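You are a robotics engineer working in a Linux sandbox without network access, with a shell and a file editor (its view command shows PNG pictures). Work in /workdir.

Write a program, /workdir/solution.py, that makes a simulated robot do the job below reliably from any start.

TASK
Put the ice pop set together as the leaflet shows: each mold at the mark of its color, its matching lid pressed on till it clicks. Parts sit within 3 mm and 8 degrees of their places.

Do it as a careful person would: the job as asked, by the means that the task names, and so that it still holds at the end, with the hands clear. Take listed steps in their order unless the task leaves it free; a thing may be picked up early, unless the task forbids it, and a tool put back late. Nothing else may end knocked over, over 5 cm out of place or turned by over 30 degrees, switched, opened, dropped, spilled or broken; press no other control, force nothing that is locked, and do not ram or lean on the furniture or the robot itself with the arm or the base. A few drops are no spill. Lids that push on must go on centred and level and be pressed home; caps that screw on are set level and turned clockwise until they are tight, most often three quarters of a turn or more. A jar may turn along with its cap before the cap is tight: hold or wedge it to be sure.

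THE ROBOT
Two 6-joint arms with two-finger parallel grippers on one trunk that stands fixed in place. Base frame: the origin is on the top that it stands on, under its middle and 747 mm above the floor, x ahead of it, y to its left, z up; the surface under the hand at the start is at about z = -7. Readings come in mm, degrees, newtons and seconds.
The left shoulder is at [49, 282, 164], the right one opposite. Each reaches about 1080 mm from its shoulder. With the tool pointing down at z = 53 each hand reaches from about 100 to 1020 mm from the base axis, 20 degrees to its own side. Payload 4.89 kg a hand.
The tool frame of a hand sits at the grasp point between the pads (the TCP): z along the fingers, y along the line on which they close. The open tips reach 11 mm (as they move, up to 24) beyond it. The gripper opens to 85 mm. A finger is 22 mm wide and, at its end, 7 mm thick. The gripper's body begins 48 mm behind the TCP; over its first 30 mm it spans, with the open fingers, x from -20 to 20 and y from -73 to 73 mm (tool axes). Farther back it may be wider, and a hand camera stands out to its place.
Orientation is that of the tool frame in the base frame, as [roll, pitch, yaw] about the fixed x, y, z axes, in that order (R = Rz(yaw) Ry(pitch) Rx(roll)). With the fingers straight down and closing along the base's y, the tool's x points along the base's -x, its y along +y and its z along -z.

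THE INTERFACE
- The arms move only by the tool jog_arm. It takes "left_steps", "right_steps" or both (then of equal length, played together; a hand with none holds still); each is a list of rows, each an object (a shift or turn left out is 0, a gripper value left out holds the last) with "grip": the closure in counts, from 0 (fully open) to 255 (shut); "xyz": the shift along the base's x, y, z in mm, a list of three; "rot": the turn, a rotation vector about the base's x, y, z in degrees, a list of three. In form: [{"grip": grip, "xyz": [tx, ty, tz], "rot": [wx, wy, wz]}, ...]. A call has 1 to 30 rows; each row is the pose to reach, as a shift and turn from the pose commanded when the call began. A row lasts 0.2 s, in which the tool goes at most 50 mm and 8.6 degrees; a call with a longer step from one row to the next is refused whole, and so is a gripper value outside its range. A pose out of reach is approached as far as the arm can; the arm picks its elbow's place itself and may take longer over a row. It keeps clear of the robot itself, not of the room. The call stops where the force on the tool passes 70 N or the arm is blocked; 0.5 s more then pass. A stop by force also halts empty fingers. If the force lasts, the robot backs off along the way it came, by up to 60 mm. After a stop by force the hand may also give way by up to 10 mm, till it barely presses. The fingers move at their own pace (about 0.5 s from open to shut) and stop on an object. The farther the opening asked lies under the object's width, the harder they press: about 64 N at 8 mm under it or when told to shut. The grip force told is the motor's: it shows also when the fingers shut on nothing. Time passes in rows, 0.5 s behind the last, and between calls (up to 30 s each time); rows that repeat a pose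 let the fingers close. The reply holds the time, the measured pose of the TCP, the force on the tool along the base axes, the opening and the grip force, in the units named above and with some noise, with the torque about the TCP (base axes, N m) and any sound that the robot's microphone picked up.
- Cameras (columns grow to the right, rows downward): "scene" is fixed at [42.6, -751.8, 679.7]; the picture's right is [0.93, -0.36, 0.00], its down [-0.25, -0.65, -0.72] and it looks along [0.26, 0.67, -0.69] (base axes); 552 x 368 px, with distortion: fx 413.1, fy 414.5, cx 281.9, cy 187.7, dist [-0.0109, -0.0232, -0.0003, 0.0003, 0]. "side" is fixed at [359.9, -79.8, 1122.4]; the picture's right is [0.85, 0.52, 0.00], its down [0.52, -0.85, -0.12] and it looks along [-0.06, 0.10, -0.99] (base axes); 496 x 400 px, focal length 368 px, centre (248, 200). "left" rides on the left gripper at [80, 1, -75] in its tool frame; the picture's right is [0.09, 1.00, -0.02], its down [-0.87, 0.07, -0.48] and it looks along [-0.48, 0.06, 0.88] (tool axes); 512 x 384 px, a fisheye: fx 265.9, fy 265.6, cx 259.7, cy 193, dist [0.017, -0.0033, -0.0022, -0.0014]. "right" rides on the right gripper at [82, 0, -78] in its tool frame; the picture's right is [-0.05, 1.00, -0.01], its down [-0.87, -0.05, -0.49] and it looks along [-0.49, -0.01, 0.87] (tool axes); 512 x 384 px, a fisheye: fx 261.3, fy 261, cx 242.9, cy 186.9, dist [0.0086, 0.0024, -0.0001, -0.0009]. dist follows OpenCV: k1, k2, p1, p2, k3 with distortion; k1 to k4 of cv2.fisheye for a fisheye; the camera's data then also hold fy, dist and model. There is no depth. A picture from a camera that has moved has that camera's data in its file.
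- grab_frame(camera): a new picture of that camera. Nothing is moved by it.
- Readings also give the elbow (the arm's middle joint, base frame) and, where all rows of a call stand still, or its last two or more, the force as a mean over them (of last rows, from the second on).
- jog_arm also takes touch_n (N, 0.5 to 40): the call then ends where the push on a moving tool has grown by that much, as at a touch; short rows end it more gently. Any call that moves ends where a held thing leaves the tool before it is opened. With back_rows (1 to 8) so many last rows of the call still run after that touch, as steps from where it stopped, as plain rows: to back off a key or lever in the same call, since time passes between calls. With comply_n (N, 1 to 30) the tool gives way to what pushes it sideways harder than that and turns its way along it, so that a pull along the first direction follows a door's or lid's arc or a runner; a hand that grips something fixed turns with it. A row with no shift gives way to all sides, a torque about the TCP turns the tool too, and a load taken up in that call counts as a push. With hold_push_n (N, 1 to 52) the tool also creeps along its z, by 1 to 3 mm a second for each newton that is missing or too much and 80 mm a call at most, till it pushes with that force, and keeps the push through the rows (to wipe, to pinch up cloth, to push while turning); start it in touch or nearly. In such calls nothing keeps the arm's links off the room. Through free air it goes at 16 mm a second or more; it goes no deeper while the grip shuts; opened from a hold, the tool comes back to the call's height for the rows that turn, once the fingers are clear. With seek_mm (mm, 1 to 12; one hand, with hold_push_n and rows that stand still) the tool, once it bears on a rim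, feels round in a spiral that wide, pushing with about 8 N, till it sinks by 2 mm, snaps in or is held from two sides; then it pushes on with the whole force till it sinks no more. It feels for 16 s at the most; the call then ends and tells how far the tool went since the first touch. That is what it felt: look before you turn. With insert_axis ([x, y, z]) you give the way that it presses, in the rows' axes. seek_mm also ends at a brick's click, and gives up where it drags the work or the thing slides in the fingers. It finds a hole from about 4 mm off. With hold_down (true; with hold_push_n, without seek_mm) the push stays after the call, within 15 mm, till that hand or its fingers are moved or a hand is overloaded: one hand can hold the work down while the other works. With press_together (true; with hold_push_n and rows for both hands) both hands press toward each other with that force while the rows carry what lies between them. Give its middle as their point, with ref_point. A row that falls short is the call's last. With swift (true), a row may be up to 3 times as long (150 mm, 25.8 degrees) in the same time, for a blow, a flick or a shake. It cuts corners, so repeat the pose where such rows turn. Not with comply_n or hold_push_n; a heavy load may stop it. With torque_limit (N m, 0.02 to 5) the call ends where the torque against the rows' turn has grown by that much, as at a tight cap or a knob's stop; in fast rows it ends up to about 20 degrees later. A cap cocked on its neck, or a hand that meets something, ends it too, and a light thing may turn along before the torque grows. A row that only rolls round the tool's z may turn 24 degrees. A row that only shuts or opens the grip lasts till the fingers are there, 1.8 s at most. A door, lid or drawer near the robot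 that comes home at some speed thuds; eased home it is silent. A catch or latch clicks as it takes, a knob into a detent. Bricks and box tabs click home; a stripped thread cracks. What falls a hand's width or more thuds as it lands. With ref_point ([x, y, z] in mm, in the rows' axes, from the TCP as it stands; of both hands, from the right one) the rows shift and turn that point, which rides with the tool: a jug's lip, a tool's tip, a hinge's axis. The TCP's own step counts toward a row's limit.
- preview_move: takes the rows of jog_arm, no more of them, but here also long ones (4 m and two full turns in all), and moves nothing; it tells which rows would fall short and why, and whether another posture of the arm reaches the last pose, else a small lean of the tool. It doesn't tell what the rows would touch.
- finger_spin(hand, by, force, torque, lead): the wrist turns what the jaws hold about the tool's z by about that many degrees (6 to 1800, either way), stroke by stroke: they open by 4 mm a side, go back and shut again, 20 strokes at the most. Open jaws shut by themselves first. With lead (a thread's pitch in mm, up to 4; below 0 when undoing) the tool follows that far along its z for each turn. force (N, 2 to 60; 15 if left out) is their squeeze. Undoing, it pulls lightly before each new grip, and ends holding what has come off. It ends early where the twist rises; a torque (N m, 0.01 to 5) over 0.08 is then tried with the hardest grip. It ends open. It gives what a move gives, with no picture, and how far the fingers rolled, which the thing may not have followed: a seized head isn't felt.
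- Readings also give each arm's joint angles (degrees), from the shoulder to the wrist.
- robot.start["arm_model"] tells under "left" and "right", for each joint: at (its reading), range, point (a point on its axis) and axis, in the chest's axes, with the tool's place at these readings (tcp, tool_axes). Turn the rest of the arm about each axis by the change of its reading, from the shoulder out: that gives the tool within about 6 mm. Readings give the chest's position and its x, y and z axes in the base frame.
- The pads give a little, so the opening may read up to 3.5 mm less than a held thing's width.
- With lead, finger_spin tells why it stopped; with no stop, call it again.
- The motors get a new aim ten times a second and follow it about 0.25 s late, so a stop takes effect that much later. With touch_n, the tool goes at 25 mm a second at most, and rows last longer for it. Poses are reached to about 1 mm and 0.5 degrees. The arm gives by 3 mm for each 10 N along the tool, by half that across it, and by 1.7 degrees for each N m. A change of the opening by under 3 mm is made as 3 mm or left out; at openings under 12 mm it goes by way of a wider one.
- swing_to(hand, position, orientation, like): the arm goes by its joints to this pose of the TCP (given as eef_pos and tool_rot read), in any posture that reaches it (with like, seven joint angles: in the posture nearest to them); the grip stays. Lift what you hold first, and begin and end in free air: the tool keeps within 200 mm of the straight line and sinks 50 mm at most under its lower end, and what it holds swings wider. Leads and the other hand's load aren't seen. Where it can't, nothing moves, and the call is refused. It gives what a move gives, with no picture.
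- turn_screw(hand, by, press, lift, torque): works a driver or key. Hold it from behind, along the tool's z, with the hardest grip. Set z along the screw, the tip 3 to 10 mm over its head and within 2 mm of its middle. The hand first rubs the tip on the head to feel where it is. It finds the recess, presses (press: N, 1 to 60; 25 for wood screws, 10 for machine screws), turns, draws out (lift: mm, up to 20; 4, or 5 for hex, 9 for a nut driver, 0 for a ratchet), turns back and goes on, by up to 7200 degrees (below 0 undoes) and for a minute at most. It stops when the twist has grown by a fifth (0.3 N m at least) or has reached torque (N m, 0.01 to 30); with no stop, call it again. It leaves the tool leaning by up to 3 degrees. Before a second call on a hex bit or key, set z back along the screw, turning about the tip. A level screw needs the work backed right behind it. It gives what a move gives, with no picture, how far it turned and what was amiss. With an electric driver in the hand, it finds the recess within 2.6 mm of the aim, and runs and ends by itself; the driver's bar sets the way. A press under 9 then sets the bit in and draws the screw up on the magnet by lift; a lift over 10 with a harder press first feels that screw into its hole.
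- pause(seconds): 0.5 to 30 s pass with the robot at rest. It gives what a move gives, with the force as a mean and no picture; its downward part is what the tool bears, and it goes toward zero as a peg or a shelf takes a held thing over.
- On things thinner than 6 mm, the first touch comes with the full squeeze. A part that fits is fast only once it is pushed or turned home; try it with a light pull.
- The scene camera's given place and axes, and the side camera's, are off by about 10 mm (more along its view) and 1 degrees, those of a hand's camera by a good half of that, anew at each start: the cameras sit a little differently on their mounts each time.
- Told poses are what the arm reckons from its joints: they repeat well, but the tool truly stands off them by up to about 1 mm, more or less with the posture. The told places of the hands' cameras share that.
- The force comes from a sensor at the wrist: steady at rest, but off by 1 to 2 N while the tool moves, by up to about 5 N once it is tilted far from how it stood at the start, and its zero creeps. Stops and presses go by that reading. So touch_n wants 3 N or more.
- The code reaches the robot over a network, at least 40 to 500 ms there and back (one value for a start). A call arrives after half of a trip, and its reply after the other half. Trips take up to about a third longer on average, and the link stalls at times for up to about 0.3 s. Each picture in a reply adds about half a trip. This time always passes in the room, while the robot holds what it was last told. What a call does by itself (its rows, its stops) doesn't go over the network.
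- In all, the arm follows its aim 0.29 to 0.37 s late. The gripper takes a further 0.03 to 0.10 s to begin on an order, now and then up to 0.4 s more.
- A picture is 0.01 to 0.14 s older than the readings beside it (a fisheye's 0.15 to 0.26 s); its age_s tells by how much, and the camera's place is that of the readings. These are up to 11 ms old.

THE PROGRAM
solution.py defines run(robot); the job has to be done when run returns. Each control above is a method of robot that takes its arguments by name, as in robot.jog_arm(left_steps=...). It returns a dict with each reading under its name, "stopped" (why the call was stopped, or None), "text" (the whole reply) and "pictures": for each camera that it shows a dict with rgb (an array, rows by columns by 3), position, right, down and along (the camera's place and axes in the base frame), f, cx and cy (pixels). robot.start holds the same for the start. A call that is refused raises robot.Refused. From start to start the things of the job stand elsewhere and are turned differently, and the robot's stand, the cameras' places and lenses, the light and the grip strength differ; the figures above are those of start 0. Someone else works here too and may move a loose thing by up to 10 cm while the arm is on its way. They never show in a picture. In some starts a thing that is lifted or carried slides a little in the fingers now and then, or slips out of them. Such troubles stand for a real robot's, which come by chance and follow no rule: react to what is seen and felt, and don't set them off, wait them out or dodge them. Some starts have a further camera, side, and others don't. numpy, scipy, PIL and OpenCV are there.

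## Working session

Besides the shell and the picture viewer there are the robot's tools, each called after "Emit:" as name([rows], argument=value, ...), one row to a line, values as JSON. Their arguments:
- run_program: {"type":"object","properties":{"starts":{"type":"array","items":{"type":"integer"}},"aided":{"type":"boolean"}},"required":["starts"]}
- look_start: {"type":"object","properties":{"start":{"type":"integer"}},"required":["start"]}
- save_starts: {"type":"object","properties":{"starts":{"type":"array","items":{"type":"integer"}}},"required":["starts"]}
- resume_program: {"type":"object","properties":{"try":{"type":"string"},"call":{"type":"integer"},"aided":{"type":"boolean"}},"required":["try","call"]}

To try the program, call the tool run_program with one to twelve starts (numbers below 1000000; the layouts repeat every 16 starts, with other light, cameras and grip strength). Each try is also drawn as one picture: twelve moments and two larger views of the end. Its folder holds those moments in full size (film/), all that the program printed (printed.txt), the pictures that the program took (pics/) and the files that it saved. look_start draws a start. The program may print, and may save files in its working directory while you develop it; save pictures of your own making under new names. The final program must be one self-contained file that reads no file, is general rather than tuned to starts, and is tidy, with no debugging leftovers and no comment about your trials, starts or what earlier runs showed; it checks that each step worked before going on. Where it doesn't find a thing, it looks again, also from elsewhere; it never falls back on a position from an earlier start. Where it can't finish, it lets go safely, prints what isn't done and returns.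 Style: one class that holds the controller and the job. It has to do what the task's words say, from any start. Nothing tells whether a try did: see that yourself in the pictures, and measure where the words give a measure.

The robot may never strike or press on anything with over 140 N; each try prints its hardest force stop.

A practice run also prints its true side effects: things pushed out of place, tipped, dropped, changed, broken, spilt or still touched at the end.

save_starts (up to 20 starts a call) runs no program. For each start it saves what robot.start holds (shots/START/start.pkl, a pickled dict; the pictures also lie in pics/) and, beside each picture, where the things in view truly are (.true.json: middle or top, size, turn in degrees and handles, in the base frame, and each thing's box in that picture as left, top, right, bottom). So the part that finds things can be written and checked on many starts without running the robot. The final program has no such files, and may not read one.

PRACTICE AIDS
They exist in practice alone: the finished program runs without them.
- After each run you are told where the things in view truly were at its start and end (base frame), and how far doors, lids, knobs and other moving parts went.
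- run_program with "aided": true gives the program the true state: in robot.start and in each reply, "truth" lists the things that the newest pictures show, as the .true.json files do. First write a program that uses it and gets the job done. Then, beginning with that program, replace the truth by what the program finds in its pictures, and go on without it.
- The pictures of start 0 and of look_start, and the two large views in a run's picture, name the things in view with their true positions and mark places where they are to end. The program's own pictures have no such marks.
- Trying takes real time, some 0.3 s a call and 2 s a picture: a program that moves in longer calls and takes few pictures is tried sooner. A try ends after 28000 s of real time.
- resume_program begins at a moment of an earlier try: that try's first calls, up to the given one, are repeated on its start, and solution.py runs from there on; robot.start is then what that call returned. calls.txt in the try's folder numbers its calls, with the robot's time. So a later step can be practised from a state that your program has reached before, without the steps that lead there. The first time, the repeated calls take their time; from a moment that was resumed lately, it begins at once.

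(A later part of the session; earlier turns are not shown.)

```bash
cd /workdir && wc -l src/* && cat src/10_head.py
```

```text
  402 src/10_head.py
  226 src/20_arm.py
  246 src/30_see.py
  208 src/40_know.py
  149 src/50_plan.py
  241 src/60_hand.py
   70 src/70_job.py
    4 src/90_main.py
   28 src/dev.py
   75 src/t_fault.py
   55 src/t_job.py
   19 src/t_survey.py
 1723 total
"""Put the ice pop set together: the frame on the stand, then the molds, then the lids.

Things are found by fitting their outlines to pictures of the hand cameras, which are first
calibrated on the frame's marks. A lying part is picked up by one hand and passed to the other,
which takes it by its upper end and sets it in from above.

Poses are 4 x 4 matrices, lengths are in mm and angles in degrees.
"""
from functools import lru_cache, partial
from itertools import combinations, islice, product
from types import SimpleNamespace

import cv2
import numpy as np
from scipy.optimize import least_squares
from scipy.spatial import ConvexHull
from scipy.spatial.distance import cdist
from scipy.spatial.transform import Rotation

X, Y, Z = np.eye(3)


# ---------------------------------------------------------------- geometry

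def shift(offset):
    pose = np.eye(4)
    pose[:3, 3] = offset
    return pose


def turn(vector):
    pose = np.eye(4)
    pose[:3, :3] = cv2.Rodrigues(np.radians(np.asarray(vector, float)))[0]
    return pose


def pose_of(axes, position):
    pose = shift(position)
    pose[:3, :3] = axes
    return pose


def inverse(pose):
    return pose_of(pose[:3, :3].T, -pose[:3, 3] @ pose[:3, :3])


def apply(pose, points):
    return np.asarray(points) @ pose[:3, :3].T + pose[:3, 3]


def length(vectors):
    return np.linalg.norm(vectors, axis=-1)


def unit(vectors):
    return vectors / (length(vectors)[..., None] + 1e-12)


def difference(start, end):
    """The shift and the rotation vector, in base axes, from one pose to another."""
    rotation = Rotation.from_matrix(end[:3, :3] @ start[:3, :3].T)
    return end[:3, 3] - start[:3, 3], rotation.as_rotvec(degrees=True)


def straight(start, end, step=40.0, swing=7.0):
    """Poses on the straight way from start (left out) to end."""
    offset, vector = difference(start, end)
    count = int(max(length(offset) / step, length(vector) / swing)) + 1
    return [pose_of((turn(vector * part) @ start)[:3, :3], start[:3, 3] + offset * part)
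            for part in np.arange(1, count + 1) / count]


def ring(width, depth, radius, z, at=(0, 0)):
    """Corner points of a level rounded rectangle."""
    angles = np.radians(np.add.outer([0, 90, 180, 270], np.linspace(0, 90, 5))).ravel()
    x = np.repeat([1, -1, -1, 1], 5) * (width / 2 - radius) + radius * np.cos(angles)
    y = np.repeat([1, 1, -1, -1], 5) * (depth / 2 - radius) + radius * np.sin(angles)
    return np.c_[x + at[0], y + at[1], np.full(20, float(z))]


def prism(width, depth, radius, bottom, top, at=(0, 0)):
    return np.r_[ring(width, depth, radius, bottom, at), ring(width, depth, radius, top, at)]


def rod(start, end, radius):
    """Spheres (x, y, z, radius) that fill a rod."""
    start, end = np.asarray(start, float), np.asarray(end, float)
    count = int(length(end - start) / radius) + 2
    spheres = np.full((count, 4), float(radius))
    spheres[:, :3] = start + np.outer(np.arange(count) / (count - 1), end - start)
    return spheres


def moved(pose, spheres):
    return np.c_[apply(pose, spheres[:, :3]), spheres[:, 3]]


def grown(spheres, margin):
    return spheres + [0, 0, 0, margin]


def sphere_gap(some, others):
    return (cdist(some[:, :3], others[:, :3]) - some[:, 3:] - others[:, 3]).min()


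def in_boxes(boxes, points):
    """The points in the axes of each box."""
    return (points - boxes.centre[:, None]) @ boxes.axes


def box_gap(spheres, boxes):
    outside = np.maximum(np.abs(in_boxes(boxes, spheres[:, :3])) - boxes.half[:, None], 0)
    return (length(outside) - spheres[:, 3]).min(initial=np.inf)


def screened(boxes, eye, points):
    """Which points lie behind a box."""
    start = in_boxes(boxes, eye[None])
    course = in_boxes(boxes, points) - start + 1e-9
    cuts = (np.multiply.outer([-1, 1], boxes.half[:, None]) - start) / course
    enter, leave = cuts.min(0).max(-1), cuts.max(0).min(-1)
    return ((enter < leave) & (enter < 0.985) & (leave > 0)).any(0)


# ---------------------------------------------------------------- the set, at its nominal size

STEPS = [("mold", ("purple", "blue", "green")), ("mold", ("yellow", "orange", "red")),
         ("lid", ("purple", "blue", "green")), ("lid", ("yellow", "orange", "red"))]
COLORS = STEPS[0][1] + STEPS[1][1]

# The range of hue, and the saturation from which a pixel begins to count as the color.
PAINT = {"red": (-32, 11, 0.19), "orange": (12, 37, 0.19), "yellow": (39, 72, 0.19),
         "green": (85, 150, 0.11), "teal": (155, 200, 0.17), "blue": (204, 246, 0.17),
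         "purple": (250, 312, 0.12), "wood": (24, 50, 0.19)}

SLOTS = np.array([[x, y, 0.0] for y in (-1, 1) for x in (-1, 0, 1)])
MARKS, HOLES = SLOTS * [70, 61, 0], SLOTS * [70, 32, 0]
POSTS = list(product((-109, 109), (-59, 59)))
FRAME_ON_TABLE, FRAME_ON_STAND = 19.7, 79.7  # heights of its top face, which holds its origin
FLANGE, RIM = 69.0, 86.0                     # heights on a mold
PLUG, PLATE = 49.0, 55.0                     # heights of their undersides on a lid
BLOCK_HEIGHT = 58.0
LEAFLET_SLOPE = 55.0
DRAWINGS = np.array([[-150.0, 92, 160], [50, 29, 45]])  # of the leaflet's first and last step

# Every shape is a list of convex pieces.
SHAPES = {
    "mold": [np.r_[ring(36, 18, 4, 0), prism(48, 28.4, 9, FLANGE, RIM)],
             prism(56, 36, 12.5, FLANGE, 71.3)],
    "lid": [prism(12, 3.5, 1, 0, PLUG), prism(41, 22, 6.5, PLUG, PLATE),
            prism(54, 34, 11, PLATE, 57.5), prism(24, 11, 4.5, 57.5, 96.5)],
    "frame": [prism(242, 142, 15, -7, -0.3)] + [prism(6, 50, 2, 0, 20, (x, 0)) for x in (-117, 117)]
             + [prism(18, 18, 9, -FRAME_ON_TABLE, -7, at) for at in POSTS],
    "stand": [prism(252, 152, 20, 0, 14.5)] + [prism(15.7, 15.7, 7.8, 3, 59.5, at) for at in POSTS]
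             + [np.r_[prism(9.4, 9.4, 4.7, 59.5, 69.5, at), ring(6.4, 6.4, 3.2, 71.5, at)]
                for at in POSTS],
    "block": [prism(156, 180, 9, 0, BLOCK_HEIGHT)],
    "leaflet": [prism(470, 355, 1, -60, 0, (0, 175))],
}
TOPS = {"mold": [prism(48, 28.4, 9, FLANGE, RIM), SHAPES["mold"][1]], "lid": SHAPES["lid"][1:]}
MOLD_FACES = ConvexHull(SHAPES["mold"][0]).equations

# The height on a thing at which the middle of its silhouette lies.
MIDDLES = {"mold": 47.0, "lid": 57.0, "frame": 0.0, "stand": 12.0, "block": 42.0}

# The height on a thing at which it bears on its seat.
BEARINGS = {"mold": FLANGE, "lid": PLATE, "frame": 0.0}

# How far it may seem to be off its seat: sideways, in height and in angle.
SEAT_TOLERANCES = {"mold": (4, 3.5, 7), "lid": (5, 6.5, 9), "frame": (7, 4, 2.2)}

# The ways in which a thing rests: its tilt and the height of its middle above the table.
RESTS = {
    "mold": [(83.5 * X, 14.6), (81.7 * Y, 24.8), (0 * X, 47.0), (180 * X, 39.0)],
    "lid": [(106 * X, 16.5), (111 * Y, 25.4), (74.5 * X, 16.9), (0 * X, 66.0)],
    "frame": [(0 * X, FRAME_ON_TABLE)],
    "stand": [(0 * X, 12.0)],
    "block": [(0 * X, 42.0)],
}
TILTS = [0 * X, 180 * X] + [angle * axis for angle in (35, 75, 105, 145) for axis in (X, Y)]

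# Where a part can be gripped across: the height on it, its widths along x and y, and a cost.
WAISTS = {"mold": [(38, (45.3, 25.8), 0), (24, (42.6, 23.7), 3), (54, (47.6, 28.0), 6)],
          "lid": [(25, (12.0, 3.5), 0), (13, (12.0, 3.5), 3), (53, (54.0, 34.0), 8),
                  (78, (24.0, 12.0), 8)]}

# From above: the height of the finger tips on a thing, its width there and the opening to spare.
TOP_GRASPS = {"mold": (73.0, 28.4, 16), "lid": (59.5, 12.0, 22), "frame": (-13.0, 34.5, 14)}

# How far a fit may stray from its first guess: along and about x, y and z.
RESTING = (30, 30, 1.5, 1.5, 1.5, 30)
LEVEL = (30, 30, 1, 0.05, 0.05, 30)
FREE = (30, 30, 30, 25, 25, 25)
GRIPPED = (4, 0.7, 4, 2, 5, 2)
SEATED = (4, 4, 4, 4, 4, 4)
UNMOVED = (3, 3, 0.2, 0.2, 0.2, 3)
CENTRED = (0.1, 2, 0.1, 0.05, 0.05, 0.05)
SIGHT = 640.0  # no outline is trusted from farther off

# How a thing may have moved between the pads, in the tool's axes.
SLIPS = ([np.eye(4), shift(9 * Z), shift(9 * X), shift(-9 * X), turn(11 * X), turn(-11 * X)]
         + [turn(angle * Y) for angle in (12, -12, 25, -25, 40, -40)])

# ---------------------------------------------------------------- the robot

HANDS = ("left", "right")
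SIDE = {"left": 1, "right": -1}
OTHER = {"left": "right", "right": "left"}
UPPER_ARM, FOREARM, WRIST_OFFSET, WRIST_LINK, TOOL_LENGTH = 425.0, 392.0, 134.0, 100.0, 242.0
DOWN = turn(180 * Y)
APPROACH = 66.0  # length of the straight way into a grasp
HOVER = 105.0    # of that down into a seat
CRUISE = 130.0   # height above the table at which the hands travel
STROKE = 50.0    # length of a push
RELEASE = 12.0   # the fingers open by this much to let go
MEETINGS = [(440, 0, 130), (400, 0, 190), (440, 100, 150), (440, -100, 150), (350, 0, 250)]
TRUNK = np.concatenate([rod((0, 0, 10), (0, 0, 36), 61), rod((-5, 0, 100), (-170, 0, 900), 28),
                        [[-80, 0, 105, 42]], *(rod((-60, y, 99), (62, y, 99), 13) for y in (-17, 0, 17))])


def tip_reach(opening):
    """How far the finger tips stand beyond the TCP."""
    return np.sqrt(57.15 ** 2 - (opening / 2 - 5.3) ** 2) - 32.4


@lru_cache(maxsize=None)
def gripper_spheres(opening):
    tip, half = tip_reach(opening), opening / 2
    rods = [rod((x, half + 3.5, tip - 3), (x, half + 3.5, tip - 8), 3.6) for x in (-8, -3, 3, 8)]
    for x in (-1, 1):
        rods += [rod((5 * x, half + 7, tip - 12), (5 * x, half + 7, tip - 38), 7),
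                 rod((10 * x, half + 8, tip - 46), (10 * x, 13, -77), 10),
                 rod((5 * x, half + 24, tip - 51), (5 * x, 55 + half / 6, -63 - half * 0.57), 11)]
    finger = np.concatenate(rods)
    return np.r_[finger, finger * [1, -1, 1, 1], rod((0, -18, -76), (0, 18, -76), 29),
                 rod((0, 0, -115), (0, 0, -150), 41), rod((-36, 0, -94), (-36, 0, -106), 25),
                 rod((45, 0, -118), (70, 0, -104), 10), [[82, 0, -97, 22]]]


# ---------------------------------------------------------------- pictures

def project(view, points):
    """Pixels of points in a hand camera's fisheye picture."""
    local = apply(inverse(view.pose), points)
    radius = np.hypot(local[..., 0], local[..., 1]) + 1e-9
    angle = np.arctan2(radius, local[..., 2])
    stretch = angle * np.polyval(view.lens, np.minimum(angle, 1.4) ** 2) / radius
    return local[..., :2] * stretch[..., None] * view.focal + view.centre


def at_height(view, pixel, z):
    """The point at that height which a pixel shows."""
    flat = (np.asarray(pixel) - view.centre) / view.focal
    angle = length(flat)
    for _ in range(4):
        angle = length(flat) / np.polyval(view.lens, angle ** 2)
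    ray = view.pose[:3, :3] @ np.r_[unit(flat) * np.sin(angle), np.cos(angle)]
    return view.pose[:3, 3] + ray * (z - view.pose[2, 3]) / min(ray[2], -0.05)


def crossings(blobs):
    """Pairs of blobs whose rays meet, each with the point at which they do."""
    for pair in combinations(blobs, 2):
        eyes = np.array([blob.view.pose[:3, 3] for blob in pair])
        rays = unit([blob.point for blob in pair] - eyes)
        depths = np.linalg.lstsq(rays.T * [1, -1], eyes[1] - eyes[0], rcond=None)[0]
        ends = eyes + rays * depths[:, None]
        if depths.min() > 80 and length(np.cross(*rays)) > 0.2 and length(ends[1] - ends[0]) < 15:
            yield pair, ends.mean(0)


def sample(image, pixels):
    return cv2.remap(image, pixels.astype(np.float32), None, cv2.INTER_LINEAR)


def likeness(hsv, color):
    """From 0 to 1, how much pixels look like the color. Near wood's hue, plastic must be richer."""
    hue, saturation, value = np.moveaxis(hsv, -1, 0)
    low, high, pale = PAINT[color]
    off = np.abs((hue - (low + high) / 2 + 180) % 360 - 180) - (high - low) / 2
    if color != "wood":
        pale = pale + 0.25 * np.exp(-((hue - 35) / 10) ** 2)
    return (np.clip(0.5 - off / 5, 0, 1) * np.clip((saturation - pale) / 0.2, 0, 1)
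            * np.clip((saturation * value - 0.03) / 0.05, 0, 1))


def outline(pieces, eye, spacing):
    """Points on the silhouette of convex pieces, with outward normals and their pieces' numbers."""
    ahead = np.concatenate(pieces).mean(0) - eye
    across = unit(np.cross(ahead, [0.3, 0.5, 0.8]))
    basis = np.array([across, np.cross(unit(ahead), across), ahead / (ahead @ ahead)]).T

    def flatten(points):
        local = (points - eye) @ basis
        return local[:, :2] / np.maximum(local[:, 2:], 0.05)

    hulls = [piece[cv2.convexHull(flatten(piece).astype(np.float32), returnPoints=False)[:, 0]]
             for piece in pieces]
    points, tangents, numbers = [], [], []
    for number, hull in enumerate(hulls):
        edges = np.roll(hull, -1, 0) - hull
        spans = length(flatten(hull + edges) - flatten(hull)) + 1e-9
        ends = np.cumsum(spans)
        stations = np.arange(spacing / 2, ends[-1], spacing)
        k = np.searchsorted(ends, stations)
        points.append(hull[k] + edges[k] * (1 - (ends[k] - stations) / spans[k])[:, None])
        tangents.append(edges[k])
        numbers.append(np.full(len(k), number))
    points, tangents, numbers = map(np.concatenate, (points, tangents, numbers))
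    flat, keep = flatten(points), np.ones(len(points), bool)
    for number, corners in enumerate(map(flatten, hulls)):
        outward = unit(np.roll(corners, -1, 0) - corners)[:, ::-1] * [1, -1]
        keep &= (numbers == number) | ((flat @ outward.T - (corners * outward).sum(1)).max(1) > 0.8)
    return points[keep], unit(np.cross(tangents, points - eye))[keep], numbers[keep]


def glancing(faces, eye, points):
    """Which rays meet a convex body at so flat an angle that its gloss hides its color."""
    slopes = unit(points - eye) @ faces[:, :3].T
    depths = np.where(slopes < 0, (faces[:, :3] @ eye + faces[:, 3]) / (np.abs(slopes) + 1e-9), -np.inf)
    return slopes[np.arange(len(points)), depths.argmax(1)] > -0.33


class IcePopJob:
    """Controller and job. A step that goes wrong raises RuntimeError and is tried again."""

    def __init__(self, robot):
        self.robot = robot
        self.reading = robot.start
        self.rng = np.random.default_rng(0)
        model = robot.start["arm_model"]
        self.shoulder = {hand: np.add(robot.start["chest position"], model[hand]["point"][0])
                         for hand in HANDS}
        self.limits = {hand: np.delete(model[hand]["range"], 2, 0) + [3, -3] for hand in HANDS}
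        self.mount = {hand: np.eye(4) for hand in HANDS}   # true camera pose in the told one
        self.gains = {hand: np.ones(3) for hand in HANDS}  # white balance
        self.held = {hand: None for hand in HANDS}
        self.slots = {color: range(6) for color in COLORS}  # where each color's mark may be
        self.scale = 1.0
        self.table = 0.0
        self.surveyed = False
        self.bounds = {"left": (525 * Y, Y), "far": (800 * X, X),  # a point and the outward normal
                       "right": (-740 * Y, -Y), "near": (-420 * X, -X)}
        self.frame, self.stand, self.block, self.leaflet = (
            self.new_thing(*names) for names in
            (("frame", "white"), ("stand", "teal"), ("block", "wood"), ("leaflet", "white")))
        self.parts = {names: self.new_thing(*names) for names in product(("mold", "lid"), COLORS)}
        self.things = [self.frame, self.stand, self.block, self.leaflet, *self.parts.values()]

    @staticmethod
    def new_thing(kind, color):
        """pose is None while unknown, merit is the evidence for it, in_tool the pose in a hand."""
        return SimpleNamespace(kind=kind, color=color, name=f"{color} {kind}", pose=None, merit=0.0,
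                               in_tool=None, width=0.0, seated=False, clicked=False, troubles=0)

    def twin(self, thing):
        """A mold's lid, or a lid's mold."""
        return self.parts.get(("lid" if thing.kind == "mold" else "mold", thing.color))

    def base(self, thing):
        return self.stand if thing is self.frame else self.frame

    def pieces(self, thing, pose=None):
        """A thing's pieces, without what is sunk in a hole when it stands at this pose."""
        pose = thing.pose if pose is None else pose
        sunk = thing.seated or (thing.kind == "lid" and thing.in_tool is None and pose[2, 2] > 0.95)
        shapes = TOPS if sunk and thing.kind in TOPS else SHAPES
        return [piece * (1 if thing is self.leaflet else self.scale) for piece in shapes[thing.kind]]

    def middle(self, thing):
        """The middle of a thing, in its own axes."""
        return MIDDLES[thing.kind] * self.scale * Z

    def spheres(self, thing):
        """Spheres on a thing, in its own axes."""
        rods = [rod(a, b, 6) for piece in self.pieces(thing)
                for a, b in combinations(np.r_[piece[2:20:5], piece[-18::5]], 2)]
        return np.unique(np.round(np.concatenate(rods) / 6) * 6, axis=0)

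    def obstacles(self, *without):
        """Boxes round all things but those named and those held."""
        left_out = [*without, *self.held.values()]
        return self.boxes(thing for thing in self.things
                          if not any(thing is other for other in left_out))

    def boxes(self, things):
        """Boxes round the pieces of those things whose poses are known."""
        rows = [(apply(thing.pose, (piece.min(0) + piece.max(0)) / 2), thing.pose[:3, :3],
                 np.ptp(piece, axis=0) / 2)
                for thing in things if thing is not None and thing.pose is not None
                for piece in self.pieces(thing)]
        return SimpleNamespace(centre=np.reshape([row[0] for row in rows], (-1, 3)),
                               axes=np.reshape([row[1] for row in rows], (-1, 3, 3)),
                               half=np.reshape([row[2] for row in rows], (-1, 3)))

    def relocate(self, thing, pose):
        """Note a thing's new pose. The stand and all that is seated on it move as one."""
        change = pose @ inverse(thing.pose)
        for other in self.things:
            if other is thing or (thing.seated and other.seated):
                other.pose = change @ other.pose
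```

```bash
cd /workdir && cat src/60_hand.py
```

```text
    # ------------------------------------------------------------ handling

    def grasp_of(self, hand):
        return SimpleNamespace(tool=inverse(self.held[hand].in_tool), width=self.opening(hand))

    def measure_held(self, hand, views):
        """Find how a thing lies in the hand, also if it has slid or swung between the pads."""
        thing, tool = self.held[hand], self.tool(hand)
        pads, fits = tool @ shift(14 * Z), []
        for slip in SLIPS:
            guess = pads @ slip @ inverse(pads) @ thing.pose
            fits.append(self.fit(thing, guess, views, GRIPPED, 12, tool[:3, :3]))
            if fits[-1].score > 0.85:
                break
        fit = max(fits, key=lambda fit: fit.score + 0.07 * (fit is fits[0]))
        if fit.score < (0.35 if fit is fits[0] else 0.5):
            raise RuntimeError(f"the {thing.name} isn't seen in the {hand} hand")
        thing.pose, thing.in_tool = fit.pose, inverse(tool) @ fit.pose

    def take(self, hand, thing, grasp, tool):
        """Feel the last straight way into a grasp and close the fingers, or back out again."""
        start = self.tool(hand)
        touched = self.follow(hand, [tool], step=6, touch_n=4)
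        if length(self.tool(hand)[:3, 3] - tool[:3, 3]) < 4:
            self.trim(hand, self.tool(hand) @ shift(-2 * Z) if touched else tool)
            self.set_opening(hand, grasp.width - 11)
            if -5 < self.opening(hand) - grasp.width < 5.5:
                thing.in_tool = inverse(self.tool(hand)) @ tool @ inverse(grasp.tool)
                thing.width = min(self.opening(hand), grasp.width)
                self.held = {hand: thing, OTHER[hand]: None}
                return
            self.set_opening(hand, grasp.opening)
        self.follow(hand, [start], step=15)
        raise RuntimeError(f"the {hand} hand hasn't got hold of the {thing.name}")

    def let_go(self, hand, way_out):
        if self.held[hand] is not None:
            self.held[hand].in_tool, self.held[hand] = None, None
        self.set_opening(hand, self.opening(hand) + RELEASE)
        self.follow(hand, [shift(way_out) @ self.tool(hand)], step=20)

    def nudge(self, thing):
        """Push a part that can't be gripped where it lies, with shut fingers."""
        for hand, tool, stroke in islice(self.pushes(thing), 6):
            if self.come_near(hand, tool, 0):
                if not self.follow(hand, [tool], step=6, touch_n=4):
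                    self.follow(hand, [shift(stroke) @ tool], step=6, touch_n=4)
                    thing.pose = shift(STROKE * unit(stroke)) @ thing.pose
                self.follow(hand, [self.tool(hand) @ shift(-APPROACH * Z)], step=15)
                return
        raise RuntimeError(f"no hand can get at the {thing.name}")

    def come_near(self, hand, tool, opening):
        """Go to the start of the straight way to a pose. Tells whether there was a way."""
        self.park(OTHER[hand])
        self.set_opening(hand, opening)
        poses = self.route(hand, tool @ shift(-APPROACH * Z))
        if poses:
            self.arrive(hand, poses)
        return bool(poses)

    def pick(self, thing):
        """Pick a thing up. A lid that lies loose in its seat is pressed on instead."""
        for hand, grasp in self.choices(thing):
            if self.come_near(hand, thing.pose @ grasp.tool, grasp.opening):
                break
        else:
            self.nudge(thing)
            return
        fit = self.fit(thing, thing.pose, [self.picture(hand)], UNMOVED)
        strayed = length(fit.middle - apply(thing.pose, self.middle(thing)))
        if fit.seen > 0.3 and (fit.score < 0.45 - 0.1 * thing.troubles or strayed > 4 + thing.troubles):
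            raise RuntimeError(f"the {thing.name} isn't where it was")
        self.take(hand, thing, grasp, thing.pose @ grasp.tool)
        if thing.kind == "lid" and self.at_seat(thing):
            self.finish(hand)
            return
        way_out = thing.pose[:3, 2] if thing.pose[2, 2] > 0.8 else -self.tool(hand)[:3, 2]
        self.arrive(hand, [shift(APPROACH * way_out) @ self.tool(hand)], step=15)
        self.measure_held(hand, [self.picture(hand)])

    def hand_over(self, giver, pose, grasp):
        taker, thing = OTHER[giver], self.held[giver]
        self.park(taker)
        self.travel(giver, pose @ inverse(thing.in_tool))
        self.set_opening(taker, grasp.opening)
        self.travel(taker, pose @ grasp.tool @ shift(-APPROACH * Z))
        views = [self.picture(giver), self.picture(taker)]
        self.measure_held(giver, views)
        fit = self.fit(thing, thing.pose, views[1:], CENTRED, 5, self.tool(taker)[:3, :3])
        tool = (fit.pose if fit.score > 0.4 else thing.pose) @ grasp.tool
        if self.approach_room(taker, tool, grasp.opening, self.body(giver), self.obstacles()) < 2:
            raise RuntimeError(f"the {thing.name} has slid in the {giver} hand")
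        self.arrive(taker, [tool @ shift(-40 * Z)], step=20)
        self.take(taker, thing, grasp, tool)
        self.let_go(giver, -APPROACH * self.tool(giver)[:3, 2])
        self.measure_held(taker, [self.picture(giver), self.picture(taker)])

    def lay_down(self, hand):
        """Put what a hand holds on the freest spot of the table."""
        thing, grasp, boxes = self.held[hand], self.grasp_of(hand), self.obstacles()
        rest = min((turn(tilt) @ turn(flip * Z) for tilt, _ in RESTS[thing.kind] for flip in (0, 180)),
                   key=lambda pose: (pose @ grasp.tool)[2, 2])
        height = self.table - apply(rest, np.concatenate(self.pieces(thing)))[:, 2].min()
        spots = sorted(product(range(330, 540, 35), range(-330, 340, 55), [height]),
                       key=lambda spot: abs(spot[1]) / 8 - box_gap(np.array([[*spot, 0]]), boxes))
        for spot in spots[:8]:
            pose = self.easiest_turn(hand, thing, grasp, shift(spot + 3 * Z) @ rest, range(0, 360, 30))
            if pose is not None:
                self.park(OTHER[hand])
                self.travel(hand, shift(50 * Z) @ pose @ grasp.tool)
                self.follow(hand, [shift(-4 * Z) @ pose @ grasp.tool], step=5, touch_n=4)
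                self.let_go(hand, -APPROACH * self.tool(hand)[:3, 2])
                return
        raise RuntimeError(f"there is no room to lay the {thing.name} down")

    def side_view(self, hand, seat):
        """The other camera's view of what a hand holds over a seat."""
        thing, helper = self.held[hand], OTHER[hand]
        ahead = seat[:3, 1] * -np.sign(seat[:3, 1] @ [0.8, SIDE[helper], 0])
        heading = np.degrees(np.arctan2(ahead[1], ahead[0])) + 8 * thing.troubles * self.rng.normal()
        lowered = self.body(hand, self.solve(hand, seat @ inverse(thing.in_tool)))
        return self.look(helper, apply(thing.pose, self.middle(thing)), 290, heading, 40, [lowered])

    def sight_seat(self, hand, seat):
        """Measure a held thing and its seat with both cameras, whose views the marks tie together."""
        thing, base = self.held[hand], self.base(self.held[hand])
        views = [self.side_view(hand, seat), self.picture(hand)]
        if thing is self.frame:
            self.measure_held(hand, views[1:])
        fits = [self.fit(self.frame, self.frame.pose, [view], RESTING) for view in views]
        if min(fit.score for fit in fits) > 0.7:
            hole = apply(inverse(self.frame.pose), seat[:3, 3]) * [1, 1, 0]
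            views[0].pose = shift(apply(fits[1].pose, hole) - apply(fits[0].pose, hole)) @ views[0].pose
        fit = self.fit(base, base.pose, views, UNMOVED)
        if fit.score < 0.6 or length(fit.pose[:3, 3] - base.pose[:3, 3]) > 8:
            self.locate(base)
            raise RuntimeError(f"the {base.name} wasn't where it had been")
        if thing is not self.frame:
            seat = fit.pose @ inverse(base.pose) @ seat
            self.relocate(base, fit.pose)
            self.measure_held(hand, views)
        return seat

    def set_in(self, hand, seat):
        """Lower a thing into its seat till it is felt there."""
        thing = self.held[hand]
        hover = shift((35 if thing is self.frame else HOVER) * Z)
        self.park(OTHER[hand])
        self.travel(hand, hover @ seat @ inverse(thing.in_tool))
        goal = self.sight_seat(hand, seat) @ inverse(thing.in_tool)
        self.trim(hand, hover @ goal)
        felt = self.follow(hand, [shift(16 * Z) @ goal], step=6, touch_n=5)
        if not felt:
            self.trim(hand, shift(16 * Z) @ goal)
            felt = self.follow(hand, [shift(-8 * Z) @ goal], step=2, touch_n=5)
        if 4.5 < self.tool(hand)[2, 3] - goal[2, 3] < 15 and not thing.clicked:
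            self.jog(hand, [{}] * 4, hold_push_n=12, seek_mm=4, insert_axis=[0, 0, -1])
        if not thing.clicked and (not felt or self.tool(hand)[2, 3] - goal[2, 3] > 5.5):
            self.follow(hand, [hover @ goal], step=15)
            self.locate(self.base(thing))
            raise RuntimeError(f"the {thing.name} hasn't gone in")
        self.finish(hand)

    def press(self, hand):
        """Press a lid on, harder and harder till it clicks, and ease off again."""
        lid = self.held[hand]
        for force in (15, 28, 40, 52):
            if not lid.clicked:
                self.jog(hand, [{}] * 10, hold_push_n=force, insert_axis=[0, 0, -1])
        if not lid.clicked:
            self.jog(hand, [{"xyz": [0, 0, -2.5]}] * 4)
        for _ in range(4):
            force = np.array(self.reading[f"{hand}_wrist_force"])
            if force[2] > 5:
                self.jog(hand, [{"xyz": (force * [0.1, 0.1, 0.25]).tolist()}] * 2)

    def try_pull(self, hand):
        """Lift a lid that was silent. It is fast if its mold comes along, and is then put back."""
        lid, mold, down = self.held[hand], self.twin(self.held[hand]), self.tool(hand)
        self.arrive(hand, [shift(25 * Z) @ down], step=5)
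        views = [self.side_view(hand, shift(-25 * Z) @ lid.pose)]
        stayed, came = (self.fit(mold, shift(up * Z) @ mold.pose, views, SEATED, 5) for up in (0, 25))
        if stayed.score > came.score:
            raise RuntimeError(f"the {lid.name} hasn't clicked")
        lid.clicked = True
        self.follow(hand, [down], step=3, touch_n=5)

    def finish(self, hand):
        """Press a lid on, let go of what is in its seat, and check it by its click or by eye."""
        thing = self.held[hand]
        if thing.kind == "lid" and self.tool(hand)[2, 2] < -0.985:
            self.press(hand)
            if not thing.clicked:
                self.try_pull(hand)
        self.let_go(hand, 80 * Z)
        if thing.clicked:
            self.note_seated(thing)
        elif thing.kind != "lid":
            views = [self.picture(each) for each in HANDS]
            fit = self.fit(thing, thing.pose, views, SEATED)
            if fit.score > 0.5:
                thing.pose = fit.pose
                self.check_seated(thing, views)
        self.park(OTHER[hand])

    def check_seated(self, thing, views):
        """Note a thing as seated if the views also show what bears it in the right place."""
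        if self.at_seat(thing, leeway=3):
            base = self.base(thing)
            guess = self.beneath(thing.pose) if thing is self.frame else base.pose
            fit = self.fit(base, guess, views, UNMOVED, 5)
            if fit.score > 0.75:
                self.relocate(base, fit.pose)
            elif thing is self.frame:
                return
            else:
                self.locate(base)
            if self.at_seat(thing):
                self.note_seated(thing)

    def beneath(self, pose):
        """The stand's pose if the frame sits on it at this pose."""
        yaw = np.degrees(np.arctan2(pose[1, 0], pose[0, 0]))
        return shift(pose[:3, 3] - FRAME_ON_STAND * self.scale * Z) @ turn(yaw * Z)

    def at_seat(self, thing, leeway=1):
        """Whether a thing's pose is that of its seat. A lid may still stand proud."""
        if thing is not self.frame and not self.frame.seated:
            return False
        bearing = shift(BEARINGS[thing.kind] * self.scale * Z)
        off = inverse(self.seat(thing) @ bearing) @ thing.pose @ bearing
        aside, above, angle = np.multiply(SEAT_TOLERANCES[thing.kind], leeway)
        return (length(off[:2, 3]) < aside and abs(off[2, 3]) < above
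                and min(abs(off[0, 0]), off[2, 2]) > np.cos(np.radians(angle)))

    def note_seated(self, thing):
        if thing is self.frame:
            self.stand.pose = self.beneath(thing.pose)
        thing.pose = self.seat(thing)
        thing.seated = self.stand.seated = True
```

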